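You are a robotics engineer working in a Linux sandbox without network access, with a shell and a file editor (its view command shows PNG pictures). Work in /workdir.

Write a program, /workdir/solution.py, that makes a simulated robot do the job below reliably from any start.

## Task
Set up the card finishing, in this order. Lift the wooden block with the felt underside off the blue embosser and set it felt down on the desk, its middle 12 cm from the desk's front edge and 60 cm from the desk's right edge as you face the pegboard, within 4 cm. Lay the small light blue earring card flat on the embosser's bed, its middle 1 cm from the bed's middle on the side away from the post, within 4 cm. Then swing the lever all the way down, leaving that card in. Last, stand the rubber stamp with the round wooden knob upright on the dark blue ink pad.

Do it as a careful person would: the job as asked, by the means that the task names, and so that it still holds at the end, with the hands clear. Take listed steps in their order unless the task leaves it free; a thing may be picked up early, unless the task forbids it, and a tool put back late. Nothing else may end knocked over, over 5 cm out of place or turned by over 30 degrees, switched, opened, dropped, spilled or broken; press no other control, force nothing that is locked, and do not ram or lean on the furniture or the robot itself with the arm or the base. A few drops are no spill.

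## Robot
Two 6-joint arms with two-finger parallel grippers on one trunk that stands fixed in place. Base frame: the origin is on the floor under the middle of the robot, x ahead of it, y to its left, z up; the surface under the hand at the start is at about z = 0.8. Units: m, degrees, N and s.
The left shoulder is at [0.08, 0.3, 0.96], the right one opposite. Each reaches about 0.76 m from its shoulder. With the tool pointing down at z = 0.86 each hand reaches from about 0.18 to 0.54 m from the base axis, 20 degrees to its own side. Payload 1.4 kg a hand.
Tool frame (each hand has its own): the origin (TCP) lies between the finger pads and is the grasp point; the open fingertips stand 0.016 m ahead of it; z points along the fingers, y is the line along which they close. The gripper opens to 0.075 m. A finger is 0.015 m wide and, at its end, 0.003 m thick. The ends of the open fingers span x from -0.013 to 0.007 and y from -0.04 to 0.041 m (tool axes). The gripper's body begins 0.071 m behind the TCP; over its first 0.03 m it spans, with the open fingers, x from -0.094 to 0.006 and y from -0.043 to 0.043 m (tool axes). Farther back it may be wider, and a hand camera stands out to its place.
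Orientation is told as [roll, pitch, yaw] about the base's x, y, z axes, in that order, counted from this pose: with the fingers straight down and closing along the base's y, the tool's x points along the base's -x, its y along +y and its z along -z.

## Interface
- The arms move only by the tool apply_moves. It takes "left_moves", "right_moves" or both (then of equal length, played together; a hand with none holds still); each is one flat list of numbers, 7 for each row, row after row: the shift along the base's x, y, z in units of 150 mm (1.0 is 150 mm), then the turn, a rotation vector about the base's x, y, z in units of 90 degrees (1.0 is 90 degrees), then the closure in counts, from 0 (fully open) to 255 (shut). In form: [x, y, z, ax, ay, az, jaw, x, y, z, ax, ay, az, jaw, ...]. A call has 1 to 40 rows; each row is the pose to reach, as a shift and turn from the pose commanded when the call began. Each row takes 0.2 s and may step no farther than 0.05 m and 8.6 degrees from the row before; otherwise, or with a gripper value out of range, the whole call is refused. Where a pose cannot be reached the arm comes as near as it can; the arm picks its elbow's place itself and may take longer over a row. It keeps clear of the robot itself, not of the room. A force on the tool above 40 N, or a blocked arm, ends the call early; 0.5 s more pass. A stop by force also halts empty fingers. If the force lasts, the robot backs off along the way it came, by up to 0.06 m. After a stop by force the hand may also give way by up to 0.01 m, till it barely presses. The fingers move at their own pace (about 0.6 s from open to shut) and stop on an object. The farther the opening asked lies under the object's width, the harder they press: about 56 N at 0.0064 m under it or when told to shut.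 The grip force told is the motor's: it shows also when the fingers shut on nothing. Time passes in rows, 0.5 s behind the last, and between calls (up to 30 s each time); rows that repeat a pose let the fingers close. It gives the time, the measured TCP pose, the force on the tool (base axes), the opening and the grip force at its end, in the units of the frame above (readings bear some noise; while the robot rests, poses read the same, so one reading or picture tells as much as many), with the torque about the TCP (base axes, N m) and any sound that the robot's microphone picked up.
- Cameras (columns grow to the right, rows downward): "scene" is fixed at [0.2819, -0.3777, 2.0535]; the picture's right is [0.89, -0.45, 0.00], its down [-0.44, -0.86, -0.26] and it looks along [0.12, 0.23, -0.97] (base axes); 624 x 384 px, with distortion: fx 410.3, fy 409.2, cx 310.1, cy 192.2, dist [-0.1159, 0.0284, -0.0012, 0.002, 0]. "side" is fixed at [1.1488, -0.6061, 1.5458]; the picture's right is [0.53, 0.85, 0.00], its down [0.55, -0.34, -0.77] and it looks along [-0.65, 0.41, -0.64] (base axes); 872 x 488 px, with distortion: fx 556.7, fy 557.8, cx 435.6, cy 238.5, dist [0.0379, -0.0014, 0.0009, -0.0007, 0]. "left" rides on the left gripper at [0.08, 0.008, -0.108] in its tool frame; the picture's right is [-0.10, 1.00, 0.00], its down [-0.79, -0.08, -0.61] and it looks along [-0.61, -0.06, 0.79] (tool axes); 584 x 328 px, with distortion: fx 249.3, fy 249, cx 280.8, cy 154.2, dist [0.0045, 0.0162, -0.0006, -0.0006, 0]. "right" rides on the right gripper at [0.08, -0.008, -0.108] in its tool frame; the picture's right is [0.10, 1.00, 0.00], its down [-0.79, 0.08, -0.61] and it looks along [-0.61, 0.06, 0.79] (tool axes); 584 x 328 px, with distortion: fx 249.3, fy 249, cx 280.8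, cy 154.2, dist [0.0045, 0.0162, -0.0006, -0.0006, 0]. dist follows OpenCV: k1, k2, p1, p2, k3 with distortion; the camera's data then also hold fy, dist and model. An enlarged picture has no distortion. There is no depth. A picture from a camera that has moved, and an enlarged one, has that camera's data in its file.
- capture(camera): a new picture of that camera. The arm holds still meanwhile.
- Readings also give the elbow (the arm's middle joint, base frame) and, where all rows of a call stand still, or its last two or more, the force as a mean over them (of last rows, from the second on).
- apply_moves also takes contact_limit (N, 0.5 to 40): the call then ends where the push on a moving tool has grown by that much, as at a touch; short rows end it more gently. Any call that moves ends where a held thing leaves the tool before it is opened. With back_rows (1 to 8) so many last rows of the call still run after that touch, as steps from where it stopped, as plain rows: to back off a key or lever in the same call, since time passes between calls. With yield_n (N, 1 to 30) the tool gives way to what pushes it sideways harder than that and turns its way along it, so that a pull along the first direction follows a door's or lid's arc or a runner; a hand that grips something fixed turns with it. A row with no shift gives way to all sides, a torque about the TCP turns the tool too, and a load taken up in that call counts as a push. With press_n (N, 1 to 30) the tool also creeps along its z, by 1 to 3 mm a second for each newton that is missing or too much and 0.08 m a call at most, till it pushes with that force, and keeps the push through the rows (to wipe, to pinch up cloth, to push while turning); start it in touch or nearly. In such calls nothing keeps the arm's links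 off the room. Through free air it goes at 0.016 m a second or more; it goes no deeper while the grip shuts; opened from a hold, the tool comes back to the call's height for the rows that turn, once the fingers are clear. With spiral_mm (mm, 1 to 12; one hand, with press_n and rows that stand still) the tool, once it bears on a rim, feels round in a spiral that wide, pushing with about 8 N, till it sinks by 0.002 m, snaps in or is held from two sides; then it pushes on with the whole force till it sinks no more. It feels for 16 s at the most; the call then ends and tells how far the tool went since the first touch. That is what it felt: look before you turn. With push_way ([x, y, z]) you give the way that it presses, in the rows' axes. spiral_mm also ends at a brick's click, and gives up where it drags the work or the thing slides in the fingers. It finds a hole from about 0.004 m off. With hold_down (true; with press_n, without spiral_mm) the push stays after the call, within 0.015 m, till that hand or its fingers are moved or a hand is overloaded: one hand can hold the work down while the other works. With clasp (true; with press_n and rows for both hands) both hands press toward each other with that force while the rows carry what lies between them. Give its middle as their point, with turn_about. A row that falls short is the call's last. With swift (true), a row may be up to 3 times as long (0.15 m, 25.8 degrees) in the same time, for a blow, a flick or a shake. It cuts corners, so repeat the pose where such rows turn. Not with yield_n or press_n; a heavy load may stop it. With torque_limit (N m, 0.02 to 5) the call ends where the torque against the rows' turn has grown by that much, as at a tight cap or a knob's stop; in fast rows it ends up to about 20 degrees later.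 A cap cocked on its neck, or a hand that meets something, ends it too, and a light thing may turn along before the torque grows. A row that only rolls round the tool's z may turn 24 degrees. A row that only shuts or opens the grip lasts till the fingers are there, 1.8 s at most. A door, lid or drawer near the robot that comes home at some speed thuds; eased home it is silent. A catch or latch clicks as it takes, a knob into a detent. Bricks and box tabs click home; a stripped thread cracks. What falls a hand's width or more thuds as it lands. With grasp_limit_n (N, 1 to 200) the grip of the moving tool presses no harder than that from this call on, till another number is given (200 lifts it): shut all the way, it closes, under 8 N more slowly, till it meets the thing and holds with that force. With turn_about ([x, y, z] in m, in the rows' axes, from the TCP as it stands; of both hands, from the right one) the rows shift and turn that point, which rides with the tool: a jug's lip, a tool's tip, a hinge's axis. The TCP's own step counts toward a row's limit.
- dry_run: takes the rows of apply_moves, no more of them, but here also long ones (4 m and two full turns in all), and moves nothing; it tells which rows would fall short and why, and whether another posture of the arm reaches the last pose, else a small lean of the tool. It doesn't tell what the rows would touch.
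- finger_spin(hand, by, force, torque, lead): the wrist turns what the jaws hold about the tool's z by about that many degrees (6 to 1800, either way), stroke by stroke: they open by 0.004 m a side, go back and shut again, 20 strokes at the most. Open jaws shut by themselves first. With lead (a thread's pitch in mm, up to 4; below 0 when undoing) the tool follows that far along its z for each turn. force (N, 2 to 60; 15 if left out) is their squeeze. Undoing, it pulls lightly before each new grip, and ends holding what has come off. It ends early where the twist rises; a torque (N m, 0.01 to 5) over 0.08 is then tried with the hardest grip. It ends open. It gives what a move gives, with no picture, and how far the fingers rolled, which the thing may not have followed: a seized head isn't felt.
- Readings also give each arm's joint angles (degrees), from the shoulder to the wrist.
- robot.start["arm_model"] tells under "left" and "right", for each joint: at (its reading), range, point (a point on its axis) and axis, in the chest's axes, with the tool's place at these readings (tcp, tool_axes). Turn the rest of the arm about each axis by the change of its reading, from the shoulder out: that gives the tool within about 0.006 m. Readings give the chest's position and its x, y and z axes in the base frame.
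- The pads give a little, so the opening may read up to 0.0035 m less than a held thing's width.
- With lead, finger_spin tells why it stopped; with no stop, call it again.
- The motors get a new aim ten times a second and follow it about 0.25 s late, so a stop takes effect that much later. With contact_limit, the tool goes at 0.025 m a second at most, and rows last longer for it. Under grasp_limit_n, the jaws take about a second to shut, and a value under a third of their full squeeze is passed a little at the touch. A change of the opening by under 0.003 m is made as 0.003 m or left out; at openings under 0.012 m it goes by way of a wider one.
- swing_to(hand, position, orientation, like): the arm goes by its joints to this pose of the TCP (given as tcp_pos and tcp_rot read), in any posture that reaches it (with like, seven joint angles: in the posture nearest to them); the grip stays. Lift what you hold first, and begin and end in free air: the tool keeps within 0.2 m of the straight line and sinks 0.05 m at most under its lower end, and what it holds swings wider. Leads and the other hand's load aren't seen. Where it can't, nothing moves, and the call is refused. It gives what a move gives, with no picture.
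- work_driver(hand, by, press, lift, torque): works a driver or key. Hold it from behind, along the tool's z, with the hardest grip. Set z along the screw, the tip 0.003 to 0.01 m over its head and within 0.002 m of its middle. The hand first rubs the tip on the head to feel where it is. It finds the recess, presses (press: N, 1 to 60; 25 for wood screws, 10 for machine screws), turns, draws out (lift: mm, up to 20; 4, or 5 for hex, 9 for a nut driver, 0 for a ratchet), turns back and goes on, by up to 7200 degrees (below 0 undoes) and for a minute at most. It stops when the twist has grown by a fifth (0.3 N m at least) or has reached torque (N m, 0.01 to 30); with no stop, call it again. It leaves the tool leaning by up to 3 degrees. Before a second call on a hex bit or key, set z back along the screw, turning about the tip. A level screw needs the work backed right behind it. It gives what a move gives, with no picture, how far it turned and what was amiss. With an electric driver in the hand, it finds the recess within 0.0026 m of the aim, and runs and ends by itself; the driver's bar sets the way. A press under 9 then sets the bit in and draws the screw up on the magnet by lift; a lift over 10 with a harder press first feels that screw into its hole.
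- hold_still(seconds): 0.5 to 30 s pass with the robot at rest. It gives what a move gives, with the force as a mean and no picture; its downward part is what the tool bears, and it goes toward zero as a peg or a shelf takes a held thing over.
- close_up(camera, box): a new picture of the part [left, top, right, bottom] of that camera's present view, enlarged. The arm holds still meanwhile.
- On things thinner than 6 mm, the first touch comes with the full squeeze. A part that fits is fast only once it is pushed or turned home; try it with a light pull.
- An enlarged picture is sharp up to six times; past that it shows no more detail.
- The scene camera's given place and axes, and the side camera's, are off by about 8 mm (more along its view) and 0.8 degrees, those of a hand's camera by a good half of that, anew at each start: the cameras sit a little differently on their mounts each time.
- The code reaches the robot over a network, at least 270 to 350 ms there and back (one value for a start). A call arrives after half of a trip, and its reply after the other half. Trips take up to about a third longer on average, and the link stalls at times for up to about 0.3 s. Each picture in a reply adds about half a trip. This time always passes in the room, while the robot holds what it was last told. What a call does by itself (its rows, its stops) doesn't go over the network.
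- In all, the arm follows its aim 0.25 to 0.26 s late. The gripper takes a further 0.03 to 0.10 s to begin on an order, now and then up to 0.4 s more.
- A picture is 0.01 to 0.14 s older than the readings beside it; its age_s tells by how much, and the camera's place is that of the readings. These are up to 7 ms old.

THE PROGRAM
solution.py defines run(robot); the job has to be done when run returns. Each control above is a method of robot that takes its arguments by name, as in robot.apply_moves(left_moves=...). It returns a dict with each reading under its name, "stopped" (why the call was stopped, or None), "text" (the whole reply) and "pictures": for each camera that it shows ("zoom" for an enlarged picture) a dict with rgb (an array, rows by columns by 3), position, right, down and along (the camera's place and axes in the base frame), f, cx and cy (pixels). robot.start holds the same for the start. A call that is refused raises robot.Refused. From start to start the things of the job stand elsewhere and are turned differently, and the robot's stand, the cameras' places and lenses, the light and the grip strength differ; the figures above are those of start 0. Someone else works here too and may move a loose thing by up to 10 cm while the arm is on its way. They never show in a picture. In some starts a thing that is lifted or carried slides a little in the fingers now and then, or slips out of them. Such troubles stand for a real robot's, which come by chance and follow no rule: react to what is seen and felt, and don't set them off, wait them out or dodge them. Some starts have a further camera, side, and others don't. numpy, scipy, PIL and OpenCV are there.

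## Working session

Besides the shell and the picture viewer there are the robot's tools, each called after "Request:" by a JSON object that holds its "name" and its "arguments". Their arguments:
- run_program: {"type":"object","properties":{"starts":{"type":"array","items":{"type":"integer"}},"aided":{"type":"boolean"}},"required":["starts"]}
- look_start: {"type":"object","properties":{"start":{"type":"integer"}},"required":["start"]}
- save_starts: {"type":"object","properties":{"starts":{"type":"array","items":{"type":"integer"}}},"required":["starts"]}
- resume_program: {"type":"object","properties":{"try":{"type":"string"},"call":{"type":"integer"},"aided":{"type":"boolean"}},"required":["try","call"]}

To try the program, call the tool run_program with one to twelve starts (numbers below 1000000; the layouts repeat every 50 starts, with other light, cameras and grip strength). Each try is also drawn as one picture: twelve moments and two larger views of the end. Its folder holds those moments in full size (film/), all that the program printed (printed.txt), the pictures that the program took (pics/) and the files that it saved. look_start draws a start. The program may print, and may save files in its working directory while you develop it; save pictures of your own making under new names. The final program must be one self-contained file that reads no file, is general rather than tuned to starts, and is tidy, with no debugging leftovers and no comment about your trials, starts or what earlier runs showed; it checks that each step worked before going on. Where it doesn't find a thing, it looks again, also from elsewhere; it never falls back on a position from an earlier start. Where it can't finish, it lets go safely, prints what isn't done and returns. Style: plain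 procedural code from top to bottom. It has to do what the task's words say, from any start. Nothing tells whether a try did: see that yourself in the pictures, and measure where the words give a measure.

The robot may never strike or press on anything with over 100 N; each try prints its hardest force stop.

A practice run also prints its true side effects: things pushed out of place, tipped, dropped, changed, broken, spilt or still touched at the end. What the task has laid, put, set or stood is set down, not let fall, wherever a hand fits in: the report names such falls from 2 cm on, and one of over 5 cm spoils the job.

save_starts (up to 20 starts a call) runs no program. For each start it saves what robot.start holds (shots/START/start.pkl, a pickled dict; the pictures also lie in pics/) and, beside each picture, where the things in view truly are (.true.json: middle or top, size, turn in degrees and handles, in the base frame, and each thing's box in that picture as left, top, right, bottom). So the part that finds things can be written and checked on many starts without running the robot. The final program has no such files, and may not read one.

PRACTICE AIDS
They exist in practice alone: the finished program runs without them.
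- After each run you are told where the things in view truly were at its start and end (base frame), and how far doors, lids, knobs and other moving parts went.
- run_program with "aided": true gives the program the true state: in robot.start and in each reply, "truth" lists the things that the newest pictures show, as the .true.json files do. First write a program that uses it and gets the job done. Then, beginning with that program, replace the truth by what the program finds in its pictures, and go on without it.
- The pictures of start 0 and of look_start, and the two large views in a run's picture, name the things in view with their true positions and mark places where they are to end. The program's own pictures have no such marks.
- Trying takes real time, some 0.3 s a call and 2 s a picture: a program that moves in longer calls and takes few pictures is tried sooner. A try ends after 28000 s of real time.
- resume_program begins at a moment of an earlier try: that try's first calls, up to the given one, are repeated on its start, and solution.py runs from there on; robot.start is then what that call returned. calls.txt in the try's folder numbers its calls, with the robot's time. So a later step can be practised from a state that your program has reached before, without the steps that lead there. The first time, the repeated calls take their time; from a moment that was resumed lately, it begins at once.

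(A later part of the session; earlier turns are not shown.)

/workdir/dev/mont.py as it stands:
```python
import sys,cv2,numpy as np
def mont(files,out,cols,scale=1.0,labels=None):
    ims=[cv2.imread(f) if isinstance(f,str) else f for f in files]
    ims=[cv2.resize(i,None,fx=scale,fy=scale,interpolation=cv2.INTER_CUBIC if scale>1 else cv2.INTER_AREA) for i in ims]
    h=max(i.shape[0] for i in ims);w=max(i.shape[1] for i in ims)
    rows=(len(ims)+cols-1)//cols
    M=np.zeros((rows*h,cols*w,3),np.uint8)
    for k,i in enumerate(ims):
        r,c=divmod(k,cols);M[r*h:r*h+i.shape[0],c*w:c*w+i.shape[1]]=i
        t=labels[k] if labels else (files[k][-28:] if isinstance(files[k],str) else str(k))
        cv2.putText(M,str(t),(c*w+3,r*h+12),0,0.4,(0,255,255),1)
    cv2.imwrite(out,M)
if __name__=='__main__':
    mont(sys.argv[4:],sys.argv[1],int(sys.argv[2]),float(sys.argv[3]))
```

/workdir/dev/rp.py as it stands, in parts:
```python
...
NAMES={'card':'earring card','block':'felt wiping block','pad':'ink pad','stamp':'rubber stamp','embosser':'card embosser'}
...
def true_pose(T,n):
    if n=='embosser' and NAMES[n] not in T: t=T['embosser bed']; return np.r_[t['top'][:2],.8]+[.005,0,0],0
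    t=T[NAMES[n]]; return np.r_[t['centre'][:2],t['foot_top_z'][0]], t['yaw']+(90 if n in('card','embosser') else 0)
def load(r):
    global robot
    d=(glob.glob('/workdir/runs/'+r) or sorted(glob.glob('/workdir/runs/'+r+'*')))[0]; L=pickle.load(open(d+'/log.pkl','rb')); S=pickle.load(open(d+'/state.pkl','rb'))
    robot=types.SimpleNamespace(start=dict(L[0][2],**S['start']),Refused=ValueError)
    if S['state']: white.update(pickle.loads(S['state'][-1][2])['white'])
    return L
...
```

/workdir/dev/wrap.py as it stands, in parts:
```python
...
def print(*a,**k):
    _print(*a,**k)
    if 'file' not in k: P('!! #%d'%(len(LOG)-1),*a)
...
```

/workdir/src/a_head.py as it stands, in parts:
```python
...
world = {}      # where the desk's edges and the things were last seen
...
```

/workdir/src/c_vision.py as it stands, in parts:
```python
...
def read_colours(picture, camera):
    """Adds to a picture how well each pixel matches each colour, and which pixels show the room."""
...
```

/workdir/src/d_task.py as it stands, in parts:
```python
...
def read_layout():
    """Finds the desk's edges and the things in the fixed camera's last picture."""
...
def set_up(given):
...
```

```bash
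cd /workdir; cat src/d_task.py; cat dev/wrap.py
```

```text
# ---------------------------------------------------------------- finding things

def capture(camera):
    return read_colours(call('capture', camera=camera)['pictures'][camera], camera)


def front_x(y):
    point, way = world['front']
    return point[0] + (y - point[1]) * way[0] / way[1]


def read_layout():
    """Finds the desk's edges and the things in the fixed camera's last picture."""
    picture = dict(world['scene'], position=world['scene']['position'] + world['shift'])
    world['front'] = desk_edge(picture, np.array([0.3, 0.6, DESK_Z]), heading(-90), 1.3, 0.2) or world.get('front')
    inward = np.cross(UP, known('front')[1])
    world['right'] = desk_edge(picture, np.array([front_x(-0.85) + 0.02, -0.85, DESK_Z]), inward, 0.35, 0.3) or world.get('right')
    middle = np.array([front_x(0) + 0.19, 0, DESK_Z])
    world['embosser'] = locate(picture, 'embosser', middle, (0.16, 0.4))
    world['block'] = world['embosser'] and locate(picture, 'block', placed(world['embosser'], BED_Z * UP), 0.08)
    if not world['block'] or box_distance(world['block']['at'], ['embosser']) > 0.005:
        world['block'] = locate(picture, 'block', middle - [0, 0.25, 0], (0.17, 0.22))
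    world['pad'] = locate(unhidden(picture, 'pad'), 'pad', middle, (0.19, 0.55))
    world['stamp'] = locate(unhidden(picture, 'stamp'), 'stamp', middle + [0, 0.2, 0], (0.17, 0.3))
    world['card'] = locate(unhidden(picture, 'card'), 'card', middle - [0.02, 0.25, 0], (0.18, 0.45))


def survey(*needed):
    """Looks over the desk with the fixed camera, and with the hands' for needed things that it misses."""
    for hand in ('left', 'right'):
        park(hand)
    world['scene'] = capture('scene')
    read_layout()
    for name in needed:
        for hand, y in (('right', -0.12), ('left', 0.2), ('right', -0.45)):
            if not world[name]:
                travel(hand, np.array([front_x(y), y, DESK_Z + 0.22]), down(0, 3))
                world[name] = locate(unhidden(capture(hand), name), name, np.array([front_x(y) + 0.16, y, DESK_Z]), (0.16, 0.22))
                park(hand)
        known(name)


def known(name):
    if not world.get(name):
        raise RuntimeError(f'no sight of the {name}' + (' edge' if name in ('front', 'right') else ''))
    return world[name]


def look(hand, name, reach=0.12, height_doubt=0.008):
    """Finds a thing with the hand's camera, near where it was last seen."""
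    picture = capture(hand)
    world[name] = locate(unhidden(picture, name), name, known(name)['at'], reach, height_doubt)
    return known(name), picture


def look_at_embosser():
    post = known('embosser')['at'] + [-0.07, -0.08, 0.1]
    rot = choose('right', [post], [down(50, lean) for lean in (15, 25, 35)], OPEN, BOXES, 0.05)
    travel('right', post - 0.05 * rot[:, 2], rot)
    return look('right', 'embosser')


def close_in(hand, name, grasp_pose, back=0.08):
    """Looks at a thing from behind its grasp pose till the hand stands in line with it; gives that pose."""
    position, rot = grasp_pose(known(name))
    travel(hand, position - back * rot[:, 2], rot)
    for distance in (0.6 * back, None, None, None):
        position, rot = grasp_pose(look(hand, name)[0])
        here, turned = pose(hand)
        aside = np.linalg.norm(np.cross(position - here, rot[:, 2]))
        if distance is None and aside < 0.012 and np.linalg.norm(turn_vector(rot @ turned.T)) < 8:
            return position, rot
        if aside > 0.025:
            rise(hand, here[2] + 0.03)
            travel(hand, position - back * rot[:, 2], rot)
        else:
            move(hand, position - 0.6 * back * rot[:, 2], rot)
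    raise RuntimeError(f'the {name} does not hold still')


def look_round():
    """Lines the fixed camera up with the right hand's, and makes sure of the desk's right edge."""
    survey('embosser')
    seen = world['embosser']['at']
    shift = (look_at_embosser()[0]['at'] - seen) * [1, 1, 0]
    if np.linalg.norm(shift) > 0.06:
        raise RuntimeError('the embosser has been moved')
    world['shift'] = world['shift'] + shift
    read_layout()
    for y in (-0.6, -0.68):
        if not world['right']:
            travel('right', np.array([front_x(y) + 0.03, y, DESK_Z + 0.2]), down(-50, 10))
            world['right'] = desk_edge(capture('right'), np.array([front_x(y) + 0.02, -0.88, DESK_Z]),
                                       np.cross(UP, world['front'][1]), 0.3, 0.2)
    known('right')


def take(hand, name, position, rot, width):
    """Grasps a thing and notes where it can be put back."""
    move(hand, position, rot, step=0.01, within=0.004)
    grip(hand, 0, force=30)
    if not holds(hand, width):
        raise RuntimeError(f'the fingers missed the {name}')
    origin[hand] = pose(hand)


def release(hand, opening):
    origin.pop(hand, None)
    grip(hand, opening)


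# ---------------------------------------------------------------- the block

def block_goal():
    """12 cm from the desk's front edge and 60 cm from its right edge."""
    point, way = world['front']
    return point + way * (way @ (world['right'][0] - point) - 0.6) + 0.12 * np.cross(UP, way)


def block_grasp(block):
    yaw = half_turn(block['yaw'] - 60) + 60
    level = DESK_Z + BED_Z * (box_distance(at_height(block['at'], DESK_Z + 0.005), ['embosser']) < 0.005)
    for flip, lean in itertools.product((0, -180), (45, 50, 55, 30, 15, 0)):
        rot = down(yaw + flip, lean)
        offset = 0.027 * UP + 0.007 * rot[:, 0] * [1, 1, 0]
        if fits('right', [at_height(block['at'], level) + offset], rot, 0.065, ['embosser', 'stamp']):
            return block['at'] + offset, rot
    raise RuntimeError('no way to get the hand to the block')


def move_block():
    hand = 'right'
    survey('embosser', 'block')
    goal = block_goal()
    if apart(world['block']['at'], goal) < 0.02:
        return
    if world['card'] and apart(world['card']['at'], goal) < 0.085:
        slide_card_near_edge()
        survey('embosser', 'block')
    grip(hand, 0.065)
    position, rot = close_in(hand, 'block', block_grasp)
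    take(hand, 'block', position, rot, 0.039)
    offset = pose(hand)[0] - world['block']['at']
    twist = next((twist for twist in (0, 30, -30, 60, -60, 90, -90)
                  if solve(hand, goal + offset, turn([0, 0, twist]) @ rot)[1] > 5), 0)
    target, target_rot = goal + turn([0, 0, twist]) @ offset, turn([0, 0, twist]) @ rot
    lifted = pose(hand)[0] + 0.014 * UP
    move(hand, lifted, rot, step=0.006, within=0.005)
    via = way_round(lifted, target, ['pad', 'stamp'], 0.055)
    move(hand, at_height(via, lifted[2]), target_rot, step=0.02)
    move(hand, target + 0.014 * UP, target_rot, step=0.015, within=0.005)
    set_down(hand, target, target_rot)
    release(hand, 0.065)
    world['block'] = dict(at=goal, yaw=world['block']['yaw'] + twist)
    survey('block')
    if apart(world['block']['at'], block_goal()) > 0.025:
        raise RuntimeError('the block is not at its place')


# ---------------------------------------------------------------- the card

PINCH_Y = -0.57     # beside the robot, where the right hand has room in front of the desk


def pad_on(point, rot):
    """The TCP that brings the lowest spot of the shut fingertips to a point."""
    return point - rot @ (TIP + [0.002, 0, 0])


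def drag(hand, point, shift, rot, within):
    """Presses the shut fingertips lightly on a point of the card and draws it along."""
    press = dict(hold=0, press_n=3, push_way=[0, 0, -1])
    move(hand, pad_on(point, rot) + 0.008 * UP, rot, step=0.012, within=0.004)
    start_aim = aim[hand][0]
    try:
        play(hand, [aim[hand]] * 8, **press)
        start = fingertip(hand)
        if abs(start[2] - point[2]) > 0.015:
            raise RuntimeError('the fingertips did not land on the card')
        for gain in (1, 0.7, 0.7, 0.7, 0.7, 0.7, 0.7):
            left = (start + shift - fingertip(hand)) * [1, 1, 0]
            if np.linalg.norm(left) < within:
                break
            play(hand, line(hand, aim[hand][0] + gain * left, aim[hand][1], 0.015), **press)
        slack = start_aim + (fingertip(hand) - start) * [1, 1, 0]
        play(hand, line(hand, slack + 0.006 * UP, aim[hand][1], 0.015), hold=0)
    finally:
        play(hand, line(hand, aim[hand][0] + 0.07 * UP, aim[hand][1], 0.02), hold=0)
        reset_aim(hand)


def fingertip(hand):
    position, rot = pose(hand)
    return position + rot @ TIP


def slide_card_near_edge():
    """The card is too thin to be picked off the desk, so it is first slid to the front edge."""
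    hand = 'right'
    grip(hand, 0)
    for _ in range(12):
        card = known('card')['at']
        goal = np.array([front_x(PINCH_Y) + 0.05, PINCH_Y, card[2]])
        if abs(card[1] - goal[1]) < 0.035 and card[0] < goal[0] + 0.025:
            return
        yaws = (0, -30, 30, 60, 90) if card[1] > -0.4 else (-45, 0)
        ahead = card + np.clip(way_round(card, goal, BOXES, 0.055) - card, -0.2, 0.2)
        rot = choose(hand, [card + 0.016 * UP, ahead + 0.016 * UP],
                     [down(yaw, lean) for yaw in yaws for lean in range(0, 60, 8)], 0, ['embosser', 'stamp'])
        travel(hand, pad_on(card, rot) - 0.06 * rot[:, 2], rot)
        seen = look(hand, 'card')[0]['at']
        if apart(seen, card) > 0.03:
            continue
        shift = ahead - at_height(seen, ahead[2])
        drag(hand, seen - 0.006 * shift / np.linalg.norm(shift), shift, rot, 0.012)
        world['card']['at'] = seen + shift
    raise RuntimeError('the card does not follow the fingers')


def slide_card_over_edge():
    """Slides the card till a part of it juts out; gives how far inside the edge its middle lies."""
    hand = 'right'
    rot = down(-90)
    for _ in range(6):
        near = known('card')['at']
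        travel(hand, np.array([max(near[0], front_x(near[1]) + 0.05), near[1] - 0.01, DESK_Z + 0.08]), rot)
        card, picture = look(hand, 'card')
        if abs(card['at'][1] - PINCH_Y) > 0.06:
            raise RuntimeError('the card has been moved')
        edge = desk_edge(levelled(picture, card), np.array([front_x(card['at'][1]), card['at'][1] + 0.04, card['at'][2]]),
                         heading(-90), 0.2, 0.045)
        if edge is None:
            raise RuntimeError("the desk's edge is not in sight")
        inward = np.cross(UP, edge[1])
        inside = (card['at'] - edge[0]) @ inward
        extent = ((placed(card, SHAPES['card'][0][1]) - card['at']) @ inward).max()
        wanted = np.clip(extent - 0.019, 0.006, 0.011)
        if inside < wanted + 0.0035:
            return inside
        shift = -inward * (inside - wanted if inside < 0.06 else inside - 0.035)
        drag(hand, card['at'] + 0.009 * inward, shift, rot, 0.002)
        card['at'] = card['at'] + shift
    raise RuntimeError('the card does not come over the edge')


def pinch_card(inside):
    """Takes the jutting part by its faces; gives the card's corners in the tool frame."""
    hand, rot = 'right', sideways(10, 12)
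    grip(hand, 0.036)
    travel(hand, known('card')['at'] + [-0.04, 0, 0.11], rot)
    for height in (0.075, None):
        card, picture = look(hand, 'card', 0.07, 0.02)
        corners = placed(card, SHAPES['card'][0][1])
        jut = np.maximum(card['at'][0] - inside - corners[:, 0], 0) + 1e-6
        target = np.array([card['at'][0] - inside - 0.017, np.average(corners[:, 1], weights=jut), card['at'][2] + 0.006])
        if height:
            rot = turn([*np.clip(card['tilt'], -7, 7), 0]) @ rot
            move(hand, target + [-0.015, 0, height], rot)
    move(hand, target + [-0.04, 0, 0.045], rot)
    move(hand, target - 0.035 * heading(10), rot, step=0.012, within=0.004)
    move(hand, target, rot, step=0.006, within=0.003)
    grip(hand, 0, force=20)
    origin[hand] = target + [0.075, 0, 0.012], sideways(10, 40)
    level = turn([0, 0, 10]) @ sideways(0, 0)
    held = (corners - at_height(pose(hand)[0], card['at'][2])) @ level
    move(hand, target + [0.005, 0, 0.018], rot, step=0.006)
    move(hand, target + [0.06, 0, 0.035], sideways(10, 25), step=0.012)
    return held


def put_card_on_bed(held):
    hand, dip = 'right', 30
    length = held[:, 2].max()
    spot = placed(world['embosser'], CARD_SPOT)
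    carry_z = DESK_Z + 0.028 + length * np.sin(np.radians(45))
    block = known('block')['at']
    move(hand, np.array([front_x(PINCH_Y) + 0.14, PINCH_Y + 0.04, carry_z]), sideways(-5, 45), step=0.02)
    move(hand, np.array([block[0] + 0.07, block[1] - 0.05, carry_z]), sideways(15, 45), step=0.025)
    yaw = world['embosser']['yaw'] + 42
    move(hand, at_height(spot + [-0.035, -0.09, 0], carry_z + 0.005), sideways(yaw, 38), step=0.02)
    embosser, _ = look(hand, 'embosser')
    level = turn([*embosser['tilt'], 0])
    flat = held.mean(axis=0) @ sideways(yaw, 0).T
    far_end = placed(embosser, CARD_SPOT) - flat + length * heading(yaw)
    rot = sideways(yaw, dip)
    target = far_end - length * rot[:, 2]
    move(hand, target - 0.03 * heading(yaw) + 0.012 * UP, level @ rot, step=0.012)
    move(hand, target + 0.008 * UP, level @ rot, step=0.008, within=0.004)
    move(hand, target - 0.002 * UP, level @ rot, step=0.004)
    release(hand, 0.022)
    tip = fingertip(hand)
    steep = level @ sideways(yaw, 55)
    move(hand, tip - 0.028 * heading(yaw) + 0.003 * UP - steep @ TIP, steep, step=0.004)
    world['card'] = dict(at=placed(embosser, CARD_SPOT), yaw=0)
    rise(hand, DESK_Z + 0.11)


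def card_on_bed():
    """Whether the card is on the bed; if it lies well off its spot there, it is first slid to it."""
    hand = 'right'
    for _ in range(4):
        embosser, picture = look_at_embosser()
        card = card_on_plate(picture, embosser)
        if card is None:
            return False
        world['card'], shift = card, (placed(embosser, CARD_SPOT) - card['at']) * [1, 1, 0]
        if np.linalg.norm(shift) < 0.024:
            return True
        shift *= 1 - 0.008 / np.linalg.norm(shift)
        point = card['at'] - [0.006, 0.006, 0]
        rot = choose(hand, [at_height(p, DESK_Z + BED_Z + 0.016) for p in (point, point + shift)],
                     [down(yaw, lean) for lean in range(15, 65, 8) for yaw in (60, 90, 30, 0)], 0, BOXES)
        grip(hand, 0)
        travel(hand, pad_on(point, rot) - 0.06 * rot[:, 2], rot)
        drag(hand, point, shift, rot, 0.005)
    raise RuntimeError('the card does not come to its spot on the bed')


def lay_card():
    survey('embosser', 'block')
    if (world.get('card lifted') or not world['card']) and card_on_bed():
        return
    if not world['card']:
        survey('card')
    slide_card_near_edge()
    inside = slide_card_over_edge()
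    world['card lifted'] = True
    put_card_on_bed(pinch_card(inside))
    if not card_on_bed():
        raise RuntimeError('the card is not on the bed')


# ---------------------------------------------------------------- the lever

ASTRIDE = 0.006      # the opening with which the fingertips sit astride the handle's ridge
< truncated 54 characters > readings overrate a push downward


def over_handle(hand, tip, yaw, angle):
    """The orientation for pushing on the lever at this angle: the fingers close along it.

    The hand leans as little as it can across the handle's ridge; while the
    load is still light, it gains reach by leaning along the ridge instead.
    """
    side = np.sign(shoulder(hand)[1])
    cant = np.interp(angle, (0, 30), (18, -3))
    roll = min(90, side * (bearing(hand, tip + [0, 0.047 * side, 0]) - yaw) + 108 + 0.35 * cant)
    for lean in range(0, 45):
        rot = turn([0, 0, yaw]) @ turn([0, -lean, 0]) @ turn([-side * cant, 0, 0]) @ down(side * roll)
        angles, room = solve(hand, tip + 0.008 * UP - rot @ TIP, rot)
        if room > 0 and angles[3] > 30:
            return rot
    raise RuntimeError('the lever is out of reach')


def pushing(hand, tip, rot, force):
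    """The pose to command, so far beyond the real one that the soft joints push with this force."""
    angles = solve(hand, tip - rot @ TIP, rot)[0]
    _, _, axes, points = chain(hand, angles)
    return chain(hand, angles + np.degrees(np.cross(axes, tip - points) @ force / STIFFNESS))[:2]


def press_lever(hand, embosser, strength):
    """Swings the lever to its stop in one stroke and lets it come back gently; gives whether it got there."""
    pivot, axis = placed(embosser, PIVOT), heading(embosser['yaw'] - 90)
    arm = fingertip(hand) - pivot

    def stroke(*stations):
        """Goes through stations of force and angle; gives the angle reached, and how far the fingertips have slid."""
        path = []
        for force, angle in np.vstack([np.linspace(*station) for station in stations]):
            tip = pivot + turn(angle * axis) @ arm
            way = turn(np.interp(angle, (0, 30), (-4, 3)) * axis) @ -UP
            path.append(pushing(hand, tip, over_handle(hand, tip, embosser['yaw'], angle), force * way))
        play(hand, line(hand, *path[0], 0.012) + path[1:], hold=1)
        offset = fingertip(hand) + SAG * force * UP - pivot
        offset -= (offset - arm) @ axis * axis
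        return (np.degrees(np.arctan2(np.cross(arm, offset) @ axis, arm @ offset)),
                np.linalg.norm(offset) - np.linalg.norm(arm))

    angle, slid = stroke([(2, 0), (8, 0), 7])
    if abs(slid) > 0.005:
        return False
    arm = turn(min(angle, 4) * axis) @ arm
    first, slid = stroke([(9, 0), (15, 0), 5], [(16, 0), (28, 45), 26], [(29, 45), (strength, 45), 3], [(29, 45), (27, 45), 2])
    if abs(slid) > 0.016 or now[hand + '_contact_force'][2] < 10:
        return False
    second, slid = stroke([(28, 45), (strength + 3, 45), 6], [(strength + 3, 45), (27, 45), 5])
    stroke([(26, 45), (21, 45), 5], [(21, 44), (12, 0), 24], [(10, 0), (-3, 0), 6])
    return 42 < second < 52 or 38 < second < min(first + 1.5, 52)


def swing_lever():
    """Two fingertips astride the handle's ridge push nearly straight down, so the embosser can't slide."""
    survey('embosser')
    hand = 'left' if world['embosser']['at'][1] > 0.025 else 'right'
    grip(hand, ASTRIDE)
    inward = 0
    for strength in (31, 33, 35):
        ridge = placed(world['embosser'], RIDGE)
        rot = over_handle(hand, ridge + 0.04 * UP, world['embosser']['yaw'], 0)
        travel(hand, ridge + 0.04 * UP - rot @ TIP, rot)
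        for height in (0.02, 0.012, -0.004):
            embosser, _ = look(hand, 'embosser', 0.12 if height > 0.015 else 0.02)
            ridge = placed(embosser, RIDGE + [inward, 0, 0])
            rot = over_handle(hand, ridge + max(height, 0.012) * UP, embosser['yaw'], 0)
            move(hand, ridge + height * UP - rot @ TIP, rot, step=0.008, within=0.002 if height > 0 else None)
        done = press_lever(hand, embosser, strength)
        reset_aim(hand)
        inward += -0.003 if (fingertip(hand) - ridge) @ heading(embosser['yaw']) > 0.003 else 0.003
        rise(hand, ridge[2] + 0.04)
        if done:
            return
    raise RuntimeError('the lever does not go all the way down')


# ---------------------------------------------------------------- the stamp

KNOB_Z, PAD_Z = 0.061, 0.015


def stamp_grasp(stamp):
    """A pose to take the knob in, from which the hand can also line the stamp up with the pad."""
    knob, over_pad = stamp['at'] + KNOB_Z * UP, at_height(known('pad')['at'], DESK_Z + PAD_Z + KNOB_Z)
    twist = half_turn(world['pad']['yaw'] - stamp['yaw'])
    middle = (bearing('left', knob) + bearing('left', over_pad) - twist) / 2
    for lean, change in itertools.product(range(10, 55, 8), (0, 20, -20, 40, -40)):
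        rot = down(middle + change, lean)
        if (fits('left', [knob], rot, 0.055, ['embosser'])
                and fits('left', [over_pad], turn([0, 0, twist]) @ rot, 0.055, ['embosser'])):
            return knob, rot
    raise RuntimeError('no way to carry the stamp to the pad')


def see_stamp_and_pad(hand, stamp):
    """Finds both in one picture, the stamp near where it should be; either may come out as None."""
    picture = capture(hand)
    world['stamp'] = stamp
    return (locate(unhidden(picture, 'stamp'), 'stamp', stamp['at'], 0.03),
            locate(unhidden(picture, 'pad'), 'pad', world['pad']['at'], 0.12))


def stamp_on_pad(hand):
    stamp, pad = see_stamp_and_pad(hand, world['stamp'])
    return stamp and pad and all(np.abs((stamp['at'] - pad['at']) @ turn([0, 0, pad['yaw']]))[:2] < (0.018, 0.014))


def carry_stamp(hand):
    """Brings the held stamp over the pad, upright and in line with it; gives the pose that stands it there."""
    (here, rot), stamp, pad = pose(hand), world['stamp'], world['pad']
    foot, yaw = rot.T @ (stamp['at'] - here), stamp['yaw']
    height = here[2] + 0.013 + PAD_Z * (apart(stamp['at'], pad['at']) > 0.03)
    move(hand, at_height(here, height), rot, step=0.008)
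    for _ in range(5):
        twist = half_turn(pad['yaw'] - yaw)
        via = way_round(pose(hand)[0], at_height(pad['at'], height), ['embosser'], 0.04)
        if apart(via, pad['at']) > 0.05:
            move(hand, via, turn([0, 0, twist / 2]) @ rot, step=0.02)
        rot, yaw = turn([0, 0, twist]) @ rot, yaw + twist
        move(hand, at_height(pad['at'] - rot @ foot, height), rot, step=0.02, within=0.004)
        here = pose(hand)[0]
        stamp, pad = see_stamp_and_pad(hand, dict(at=here + rot @ foot, yaw=yaw))
        world['pad'] = pad
        known('pad')
        lean = np.zeros(3)
        if stamp:
            lean[:2] = pad['tilt'] - stamp['tilt']
            rot = turn(lean * (np.linalg.norm(lean) > 6)) @ rot
            foot, yaw = rot.T @ (stamp['at'] - here), stamp['yaw']
        if apart(here + rot @ foot, pad['at']) < 0.012 and np.linalg.norm(lean) < 10:
            return pad['at'] + PAD_Z * UP - rot @ foot, rot
    raise RuntimeError('the stamp does not line up with the pad')


def stand_stamp():
    hand = 'left'
    survey('embosser', 'pad', 'stamp')
    grip(hand, 0.055)
    position, rot = close_in(hand, 'stamp', stamp_grasp)
    if apart(world['stamp']['at'], world['pad']['at']) < 0.04 and stamp_on_pad(hand):
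        return
    take(hand, 'stamp', position, rot, 0.029)
    target, rot = carry_stamp(hand)
    move(hand, at_height(target, pose(hand)[0][2]), rot, step=0.008, within=0.003)
    set_down(hand, target, rot)
    release(hand, 0.055)
    move(hand, pose(hand)[0] - 0.05 * rot[:, 2], rot, step=0.012)
    world['stamp'] = dict(at=world['pad']['at'] + PAD_Z * UP, yaw=world['pad']['yaw'])
    if not stamp_on_pad(hand):
        raise RuntimeError('the stamp does not stand on the pad')


# ---------------------------------------------------------------- the job

def let_go():
    """After trouble: puts back what a hand still holds, and takes the hands up."""
    for hand in ('left', 'right'):
        try:
            reset_aim(hand)
            if hand in origin:
                position, rot = origin[hand]
                move(hand, at_height(position, max(position[2], pose(hand)[0][2])), rot, step=0.02)
                set_down(hand, position, rot)
        except (RuntimeError, robot.Refused) as trouble:
            print(f'While letting go: {trouble}')
        try:
            if now[hand + '_finger_gap'] > 0.012 or hand in origin:
                release(hand, min(now[hand + '_finger_gap'] + 0.025, OPEN))
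            rise(hand, DESK_Z + 0.13)
        except (RuntimeError, robot.Refused) as trouble:
            print(f'While letting go: {trouble}')


def succeeds(step, attempts):
    for _ in range(attempts):
        try:
            step()
            return True
        except (RuntimeError, robot.Refused) as trouble:
            print(f'{step.__name__}: {trouble}')
            let_go()
    return False


def set_up(given):
    global robot
    robot = given
    for state in (now, aim, jaw, origin, white, mount, world):
        state.clear()
    now.update(robot.start)
    world['shift'] = np.zeros(3)
    for hand in ('left', 'right'):
        aim[hand], jaw[hand] = pose(hand), OPEN
    for camera, picture in robot.start['pictures'].items():
        white[camera] = desk_colour(picture['rgb'])
        read_colours(picture, camera)


def run(given):
    set_up(given)
    steps = [(look_round, 'find the things'), (move_block, 'set the block on the desk'),
             (lay_card, 'lay the card on the bed'), (swing_lever, 'swing the lever down'),
             (stand_stamp, 'stand the stamp on the ink pad')]
    while steps and succeeds(steps[0][0], 5):
        steps.pop(0)
    succeeds(survey, 2)
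    print('Not done: ' + ', '.join(words for _, words in steps) if steps else 'All done.')


# ================= dev wrapper
import functools, pickle, time, traceback, os
np.set_printoptions(precision=4, suppress=True, linewidth=220)
LOG=[]; TR={}; _f=open('log.txt','w'); STATE=[]
def P(*a): print(*a,file=_f,flush=True)
NAMES={'card':'earring card','block':'felt wiping block','pad':'ink pad','stamp':'rubber stamp','embosser':'card embosser'}
def mm(v): return '['+' '.join('%.0f'%(x*1e3) for x in v)+']'
def tru(n):
    t=TR.get(NAMES[n]); return '' if not t else '%s%s y%.0f t%s'%(n,mm(t['centre']),t['yaw'],t.get('tilt'))
_call=call
def call(control,**k):
    o=_call(control,**k); TR.update({t['name']:t for t in o.get('truth') or []})
    LOG.append((control,k,o))
    if o.get('stopped'): P('#%d STOPPED'%(len(LOG)-1),o['stopped'])
    if 'pictures' in o and o['pictures']: k['tag']=CUR[0]; k['mount']=dict(mount); k['world']={a:b for a,b in world.items() if a!='scene'}
    return o
CUR=['']
def _wrap(name,after,before=None):
    f=globals()[name]
    @functools.wraps(f)
    def g(*a,**k):
        if before: before(*a,**k)
        r=f(*a,**k)
        if after: after(r,*a,**k)
        return r
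    globals()[name]=g
def _mv(r,hand,position,rot,*a,**k):
    p,R=pose(hand); P(' #%d move'%(len(LOG)-1),mm(position),'err',mm(p-position),'%.0f'%np.linalg.norm(turn_vector(R@rot.T)),'*' if k.get('within') else '', tru(HELD[0]) if HELD[0] and now[hand+'_gripper_force']>4 else '')
HELD=['']
def _loc(r,picture,name,near,*a,**k):
    t=TR.get(NAMES[name]); e=''
    if t and r: e='err '+mm(r['at']-np.r_[t['centre'][:2],t['foot_top_z'][0]])+' yaw %.0f'%half_turn(r['yaw']-t['yaw']-(90 if name in('card','embosser') else 0))
    if picture['camera']!='scene' or not r or r['agree']<.7 or (t and apart(r['at'],t['centre'])>.035): P(' #%d %s sees %s'%(len(LOG)-1,picture['camera'],name),'NONE' if not r else '%s y%.0f tilt %.0f %.0f a%.2f v%.2f %s'%(mm(r['at']),r['yaw'],*r['tilt'],r['agree'],r['visible'],e))
    LOG[-1][1].setdefault('found',[]).append((name,r,np.array(near)))
def _step(n):
    def b(*a,**k):
        CUR[0]=n; P('== %s #%d t=%.0f'%(n,len(LOG)-1,now['clock']),*[x for x in a if np.isscalar(x)]); HELD[0]={'move_block':'block','pinch_card':'card','put_card_on_bed':'card','stand_stamp':'stamp'}.get(n,'')
        STATE.append((n,len(LOG)-1,pickle.dumps(dict(clock=now['clock'],aim=aim,jaw=jaw,origin=origin,white=white,mount=mount,world={a:b for a,b in world.items() if a!='scene'},args=a))))
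    return b
_wrap('move',_mv); _wrap('locate',_loc)
_wrap('grip',lambda r,h,o,*a,**k:P(' #%d grip %.3f ->'%(len(LOG)-1,o),now[h+'_finger_gap'],now[h+'_gripper_force'],tru(HELD[0]) if HELD[0] else ''))
_wrap('drag',lambda r,h,p,s,*a:P(' #%d drag'%(len(LOG)-1),mm(p),mm(s),tru('card')))
_wrap('travel',lambda r,h,p,R:P(' #%d travel'%(len(LOG)-1),h,mm(p),'err',mm(pose(h)[0]-p),'q',np.round(joints(h)).astype(int)))
def levlog(h):
    t=TR.get('embosser lever',{}); return '| #%d true %s %s F %s dq %s g %.1f %.0f'%(len(LOG)-1,t.get('now'),mm(t.get('pivot',[0,0])[:2]),np.round(now[h+'_contact_force']).astype(int),np.round(solve(h,*aim[h])[0]-joints(h)).astype(int)[[3,4,5]],now[h+'_finger_gap']*1e3,now[h+'_gripper_force'])
_wrap('play',lambda r,h,*a,**k: CUR[0]=='swing_lever' and (now[h+'_contact_force'][2]>7.5 or len(a[0])>30) and P('   push',mm(fingertip(h)),levlog(h)))
_wrap('press_lever',lambda r,*a:P('   REACHED',r))
_wrap('card_on_plate',lambda r,p,e:P(' #%d card on plate'%(len(LOG)-1),r and (mm(r['at']-placed(e,CARD_SPOT)),r['yaw'],round(float(r['score']),2)),tru('card'),tru('embosser')))
_print=print
def print(*a,**k):
    _print(*a,**k)
    if 'file' not in k: P('!! #%d'%(len(LOG)-1),*a)
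for n in [n for n in ('look_round','lay_card','card_on_bed','move_block','slide_card_near_edge','slide_card_over_edge','pinch_card','put_card_on_bed','swing_lever','stand_stamp','let_go','nudge_card','raise_stamp') if n in globals()]: _wrap(n,None,_step(n))
_run=run
def run(given):
    LOG.append(('start',{},given.start)); TR.update({t['name']:t for t in given.start.get('truth') or []})
    try:
        if 'RESUME' in globals():
            src,n,steps=RESUME; global robot; import glob
            Ds=[pickle.load(open(f,'rb')) for f in glob.glob('/workdir/runs/%s*/state.pkl'%src)]
            C=[(D,pickle.loads(x[2])) for D in Ds for x in D['state'] if x[0]==n]
            D,s=min(C,key=lambda c:abs(c[1].get('clock',0)-given.start['clock']) if 'clock' in c[1] else np.abs(np.subtract(c[1]['world']['embosser']['at'][:2],(TR.get('card embosser') or TR.get('embosser lever'))['centre'][:2])).sum())
            robot=given; now.update(given.start)
            for k in('arm_model','chest position','chest axes'): given.start[k]=D['start'][k]
            for k in('aim','jaw','origin','white','mount','world'): globals()[k].update(s.get(k,{}))
            ARGS=s['args']; exec(steps,globals(),{'ARGS':ARGS})
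        elif 'ONLY' in globals():
            set_up(given); exec(ONLY,globals())
        else: _run(given)
    except Exception: P(traceback.format_exc()[-600:]); print('FAILED')
    finally:
        P('END t=%.0f'%now['clock'],*[tru(n) for n in NAMES])
        pickle.dump(dict(state=STATE,start={k:given.start[k] for k in('arm_model','chest position','chest axes')}),open('state.pkl','wb'))
        for c,k,o in LOG:
            for p in (o.get('pictures') or {}).values(): p['rgb']=cv2.imencode('.png',p['rgb'])[1]
        pickle.dump(LOG,open('log.pkl','wb'))
```

```bash
cd /workdir; grep -n "SAG =" src/d_task.py; ls dev; ls runs | tail -8; cat dev/rp.py; cat dev/sum.py; cat dev/e4.py; cat dev/e5.py
```

```text
336:SAG = 0.00022        # by how many metres a newton the readings overrate a push downward
col.py
data.py
e1.py
e2.py
e3.py
e4.py
e5.py
fric.py
gains.py
geo.py
kin.py
lev.sh
lib0.py
m1.png
m2.png
m_embosser.png
m_stamp.png
mont.py
moved.py
ov.py
res.sh
rp.py
search.py
show.py
sum.py
summ.py
t1.py
t2.py
t3.py
t4.py
t5.py
t6.py
t7.py
vis.py
wrap.py
x1.py
029_start10
029_start20
029_start35
029_start8
030_start12
030_start20
030_start3
030_start8
# replay helpers
import sys; sys.path.insert(0,'/workdir/dev')
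for f in ('a_head','b_motion','c_vision','d_task'): exec(open(f'/workdir/src/{f}.py').read())
import pickle,time,glob,types
from mont import mont
np.set_printoptions(precision=3,suppress=True,linewidth=200)
NAMES={'card':'earring card','block':'felt wiping block','pad':'ink pad','stamp':'rubber stamp','embosser':'card embosser'}
def mm(v): return '['+' '.join('%.0f'%(x*1e3) for x in v)+']'
def true_pose(T,n):
    if n=='embosser' and NAMES[n] not in T: t=T['embosser bed']; return np.r_[t['top'][:2],.8]+[.005,0,0],0
    t=T[NAMES[n]]; return np.r_[t['centre'][:2],t['foot_top_z'][0]], t['yaw']+(90 if n in('card','embosser') else 0)
def load(r):
    global robot
    d=(glob.glob('/workdir/runs/'+r) or sorted(glob.glob('/workdir/runs/'+r+'*')))[0]; L=pickle.load(open(d+'/log.pkl','rb')); S=pickle.load(open(d+'/state.pkl','rb'))
    robot=types.SimpleNamespace(start=dict(L[0][2],**S['start']),Refused=ValueError)
    if S['state']: white.update(pickle.loads(S['state'][-1][2])['white'])
    return L
def pic(L,i,cam=None):
    """restores the state at call i; gives picture, truth"""
    T={}
    for n,k,o in L[:i+1]:
        now.update(o); T.update({t['name']:t for t in o.get('truth') or []})
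    n,k,o=L[i]; cam=cam or list(o['pictures'])[0]
    p=dict(o['pictures'][cam]); p['rgb']=cv2.imdecode(p['rgb'],1)
    mount.clear(); mount.update(k.get('mount',{})); world.clear(); world.update(k.get('world',{}))
    return read_colours(p,cam),T
def show(p,things=(),key=None,gamma=.7):
    im=(255*(p['rgb'][...,::-1]/255.)**gamma).astype(np.uint8) if key is None else np.dstack([(np.clip(p[key],0,1)*255).astype(np.uint8)]*3)
    im=np.ascontiguousarray(im)
    for n,r in things:
        if not r: continue
        c=p.get('tcp',r['at']); pl=lambda X:c+(r['at']+X@turn([0,0,r['yaw']]).T-c)@turn([*r.get('tilt',(0,0)),0]).T
        for _,x in SHAPES[n]: cv2.polylines(im,[cv2.convexHull((project(p,pl(x))*8).astype(np.int32))],True,(0,255,0),1,cv2.LINE_AA,3)
    return im
def crop(im,u,h,size=250):
    s=h/(size/2); return cv2.warpAffine(im,np.array([[s,0,u[0]-h],[0,s,u[1]-h]]),(size,size),flags=cv2.WARP_INVERSE_MAP|cv2.INTER_CUBIC)
# one block per run: troubles, and the end state against the truth
import sys,glob,re,pickle,numpy as np
for d in sorted(glob.glob('/workdir/runs/%s*'%sys.argv[1])):
    t=open(d+'/log.txt').read(); print('##',d.split('/')[-1],*[re.sub(r'; the commanded.*','',l)[:120]+' |' for l in t.split('\n') if l.startswith('!!') or 'Error' in l or 'REACHED False' in l])
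    if len(sys.argv)>2:
        for l in t.split('\n'):
            if re.search(sys.argv[2],l): print('    ',re.sub(' +',' ',l)[:150])
src=open('/workdir/dev/vis.py').read().replace("exec(open(f'/workdir/src/{f}.py').read())","exec(open(f'/workdir/src/{f}.py').read().replace('agree=agreeing / visible,','agree=agreeing / visible, soft=np.exp(-(misses(state)/1.2)**2).sum()/visible,'))")
exec(src)
which=sys.argv[1]; D=[]; cur=None
for r,i,c,tag,p,T,nw,st in pictures(('007_start2','007_start3','007_start10','007_start35','012_start2','012_start8','012_start35','011_start2')[:7]):
    if r!=cur: begin(st); cur=r
    if c not in('left','right') or tag not in (('stamp',) if which=='stamp' else ('lever','after','bed')): continue
    now.update(nw); p=read_colours(p,c); a,y=true_pose(T,which); f=locate(p,which,a,.03)
    if f and f['visible']>.4: D.append((p,a,f,r[9:]+' %d'%i))
if which=='stamp':
    x=np.array([.058,.028,.014,.014,.030,.063,.012]); st=np.ones(7)*.002
    mk=lambda x:[('wood',rounded_box(x[:3],(0,0,x[3]),.002)),('wood',rounded_box([x[4]]*3,(0,0,x[5]),x[4]/2)),('wood',rounded_box((x[6],x[6],.05),(0,0,.038),x[6]/2))]
else:
    x=np.array([.032,.030,.011,-.0062,.1215,50,.003]); st=np.array([.004,.002,.002,.003,.003,5,.001])
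    mk=lambda x:[SHAPES['embosser'][0],('black',rounded_box(x[:3],(x[3],0,x[4]),x[6],x[5]))]
def ev(x):
    F=[fit(p,mk(x),f['at'],f['yaw'],.008) for p,a,f,_ in D]; return np.mean([f['soft'] if f else 0 for f in F]),F
b,F=ev(x); print(len(D),b)
for rnd in range(int(sys.argv[2])):
    for j in range(len(x)):
        for sg in(1,-1):
            while True:
                y=x.copy(); y[j]+=sg*st[j]; v,G=ev(y)
                if v>b+.001: b,x,F=v,y,G
                else: break
    st/=1.6; print(b,[round(float(v),4) for v in x])
for (p,a,_,l),f in zip(D,F): print(l,(f['at']-a)*1e3,f['tilt'],'%.2f'%f['agree'],end=' | ')
mont([draw(p,mk(x),f,260) for (p,a,_,l),f in zip(D,F)][:18],'/workdir/dev/m_%s.png'%which,6,1,[d[3] for d in D])
# re-runs locate on the hand pictures of logged runs: e5.py NAME RUNGLOB...
import sys; exec(open('/workdir/dev/rp.py').read())
name=sys.argv[1]; res=[]
for pat in sys.argv[2:]:
  for d in sorted(glob.glob('/workdir/runs/'+pat)):
    r=d.split('/')[-1]
    try: L=load(r+'' ) if glob.glob(d+'/state.pkl') else None
    except Exception: L=None
    if not L: continue
    for i in range(1,len(L)):
        for n,old,near in L[i][1].get('found',[]):
            if n!=name or 'scene' in L[i][2].get('pictures',{'scene':0}): continue
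            p,T=pic(L,i)
            if name not in world or not world[name]: continue
            t=time.time(); f=locate(unhidden(p,name),name,near,.12); t=time.time()-t
            tp=true_pose(T,name)[0] if NAMES[name] in T else near
            res.append((r,i,old and old['agree'],f and f['agree'],f and f['visible'],f and mm(f['at']-tp),f and f['tilt'].round(),old and f and np.linalg.norm(old['at']-f['at']),t))
print(len(res),'none',sum(x[3] is None for x in res),'old none',sum(x[2] is None for x in res),'mean agree',np.mean([x[3] for x in res if x[3]]).round(3),'time',np.mean([x[-1] for x in res]).round(2))
for x in res:
    if x[3] is None or x[2] is None or x[3]<.68 or x[7]>.004: print(*[round(float(v),3) if isinstance(v,(float,np.floating)) else v for v in x[:-1]])
```

```bash
cd /workdir; ls shots/0 shots/0/pics; cat > dev/s1.py <<'E'
# scene-camera layout on saved starts
import sys,json; exec(open('/workdir/dev/rp.py').read())
def shot(n):
    st=pickle.load(open(f'/workdir/shots/{n}/start.pkl','rb'))
    T={t['name']:t for f in glob.glob(f'/workdir/shots/{n}/pics/*.true.json') for t in (lambda j: j if isinstance(j,list) else j.get('things',j))(json.load(open(f)))}
    return st,T
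if __name__=='__main__':
  for n in range(40):
    st,T=shot(n)
    set_up(types.SimpleNamespace(start=st,Refused=ValueError))
    world['scene']=read_colours(st['pictures']['scene'],'scene'); read_layout()
    e=world['embosser']; off=(e['at']-true_pose(T,'embosser')[0]) if e else np.zeros(3)
    print(n,'side' in st['pictures'],*['%s:%s'%(k[:3],'--' if not world[k] else '%.0f/%.2f'%(1e3*np.linalg.norm((world[k]['at']-true_pose(T,k)[0]-off*(k!='embosser'))[:2]),world[k]['agree'])) if NAMES[k] in T else k[:3]+':?' for k in ('embosser','block','pad','stamp','card')],'right',world['right'] is not None)
E
time python3 dev/s1.py
```

```text
shots/0:
pics
start.pkl

shots/0/pics:
000_left.json
000_left.png
000_left.true.json
000_right.json
000_right.png
000_right.true.json
000_scene.json
000_scene.png
000_scene.true.json
000_side.json
000_side.png
000_side.true.json
0 True emb:2/0.84 blo:2/0.98 pad:1/0.94 sta:2/0.86 car:1/1.00 right False
1 True emb:13/0.83 blo:1/0.83 pad:3/1.00 sta:3/1.00 car:2/0.98 right True
2 True emb:18/0.87 blo:2/1.00 pad:3/0.98 sta:1/0.84 car:1/1.00 right True
3 True emb:29/0.85 blo:3/0.92 pad:3/1.00 sta:9/0.72 car:1/0.94 right True
4 True emb:17/0.71 blo:1/0.98 pad:3/0.97 sta:2/0.93 car:2/1.00 right True
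5 True emb:1/0.73 blo:2/1.00 pad:1/0.98 sta:3/0.97 car:4/0.83 right True
6 True emb:17/0.74 blo:2/0.69 pad:4/0.98 sta:5/1.00 car:3/1.00 right True
7 True emb:7/0.84 blo:1/0.98 pad:4/0.97 sta:15/0.76 car:2/0.97 right True
8 True emb:20/0.76 blo:1/1.00 pad:3/0.97 sta:4/1.00 car:4/0.94 right True
9 True emb:28/0.80 blo:1/1.00 pad:2/1.00 sta:3/0.92 car:2/0.98 right True
10 True emb:19/0.78 blo:3/0.98 pad:3/0.98 sta:7/1.00 car:9/0.77 right True
11 True emb:15/0.83 blo:6/0.83 pad:2/1.00 sta:-- car:5/1.00 right True
12 True emb:7/0.88 blo:2/0.98 pad:2/0.75 sta:2/0.85 car:3/1.00 right True
13 True emb:19/0.82 blo:1/1.00 pad:4/0.98 sta:2/0.96 car:3/0.92 right True
14 True emb:19/0.80 blo:1/1.00 pad:2/1.00 sta:2/0.96 car:3/0.94 right True
15 True emb:9/0.67 blo:1/1.00 pad:2/1.00 sta:2/1.00 car:4/0.88 right True
16 True emb:2/0.84 blo:1/0.84 pad:7/0.95 sta:11/0.81 car:3/0.86 right True
17 True emb:14/0.84 blo:2/0.94 pad:2/1.00 sta:13/0.72 car:3/0.98 right True
18 True emb:12/0.80 blo:3/0.98 pad:2/1.00 sta:2/0.86 car:2/1.00 right True
19 True emb:24/0.77 blo:1/0.73 pad:8/0.97 sta:6/1.00 car:6/0.84 right True
20 True emb:? blo:3/0.98 pad:1/1.00 sta:2/0.93 car:2/0.98 right True
21 True emb:2/0.73 blo:1/1.00 pad:3/1.00 sta:-- car:3/0.83 right True
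22 True emb:? blo:2/1.00 pad:3/1.00 sta:3/0.88 car:1/1.00 right True
23 True emb:9/0.80 blo:1/1.00 pad:3/1.00 sta:2/0.94 car:2/0.98 right True
24 True emb:4/0.74 blo:1/1.00 pad:3/1.00 sta:3/0.95 car:1/1.00 right True
25 True emb:14/0.69 blo:3/1.00 pad:2/1.00 sta:2/0.95 car:1/0.98 right True
26 True emb:8/0.74 blo:2/1.00 pad:5/0.98 sta:5/1.00 car:2/0.92 right True
27 True emb:8/0.67 blo:2/1.00 pad:4/0.98 sta:4/1.00 car:1/0.92 right True
28 True emb:18/0.79 blo:1/0.98 pad:4/0.98 sta:1/0.97 car:1/0.92 right True
29 True emb:11/0.76 blo:2/0.84 pad:4/0.98 sta:1/0.83 car:2/1.00 right True
30 True emb:10/0.74 blo:0/1.00 pad:1/1.00 sta:3/0.98 car:3/1.00 right True
31 True emb:7/0.83 blo:1/0.98 pad:2/1.00 sta:5/1.00 car:1/0.95 right True
32 True emb:7/0.76 blo:3/0.97 pad:4/0.84 sta:5/1.00 car:2/0.95 right True
33 True emb:33/0.76 blo:2/1.00 pad:4/0.64 sta:5/1.00 car:2/0.94 right True
34 True emb:16/0.86 blo:1/0.98 pad:3/0.91 sta:2/0.82 car:2/0.95 right True
35 True emb:2/0.80 blo:3/1.00 pad:3/0.88 sta:1/1.00 car:3/1.00 right True
36 True emb:? blo:1/0.98 pad:3/0.97 sta:2/0.88 car:1/1.00 right True
37 True emb:18/0.76 blo:1/1.00 pad:2/1.00 sta:2/0.94 car:1/1.00 right True
38 True emb:22/0.81 blo:3/1.00 pad:3/1.00 sta:1/0.86 car:4/1.00 right True
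39 True emb:3/0.84 blo:2/0.62 pad:3/0.61 sta:13/0.68 car:4/1.00 right True
real	0m28.957s
user	0m28.170s
sys	0m1.331s
```

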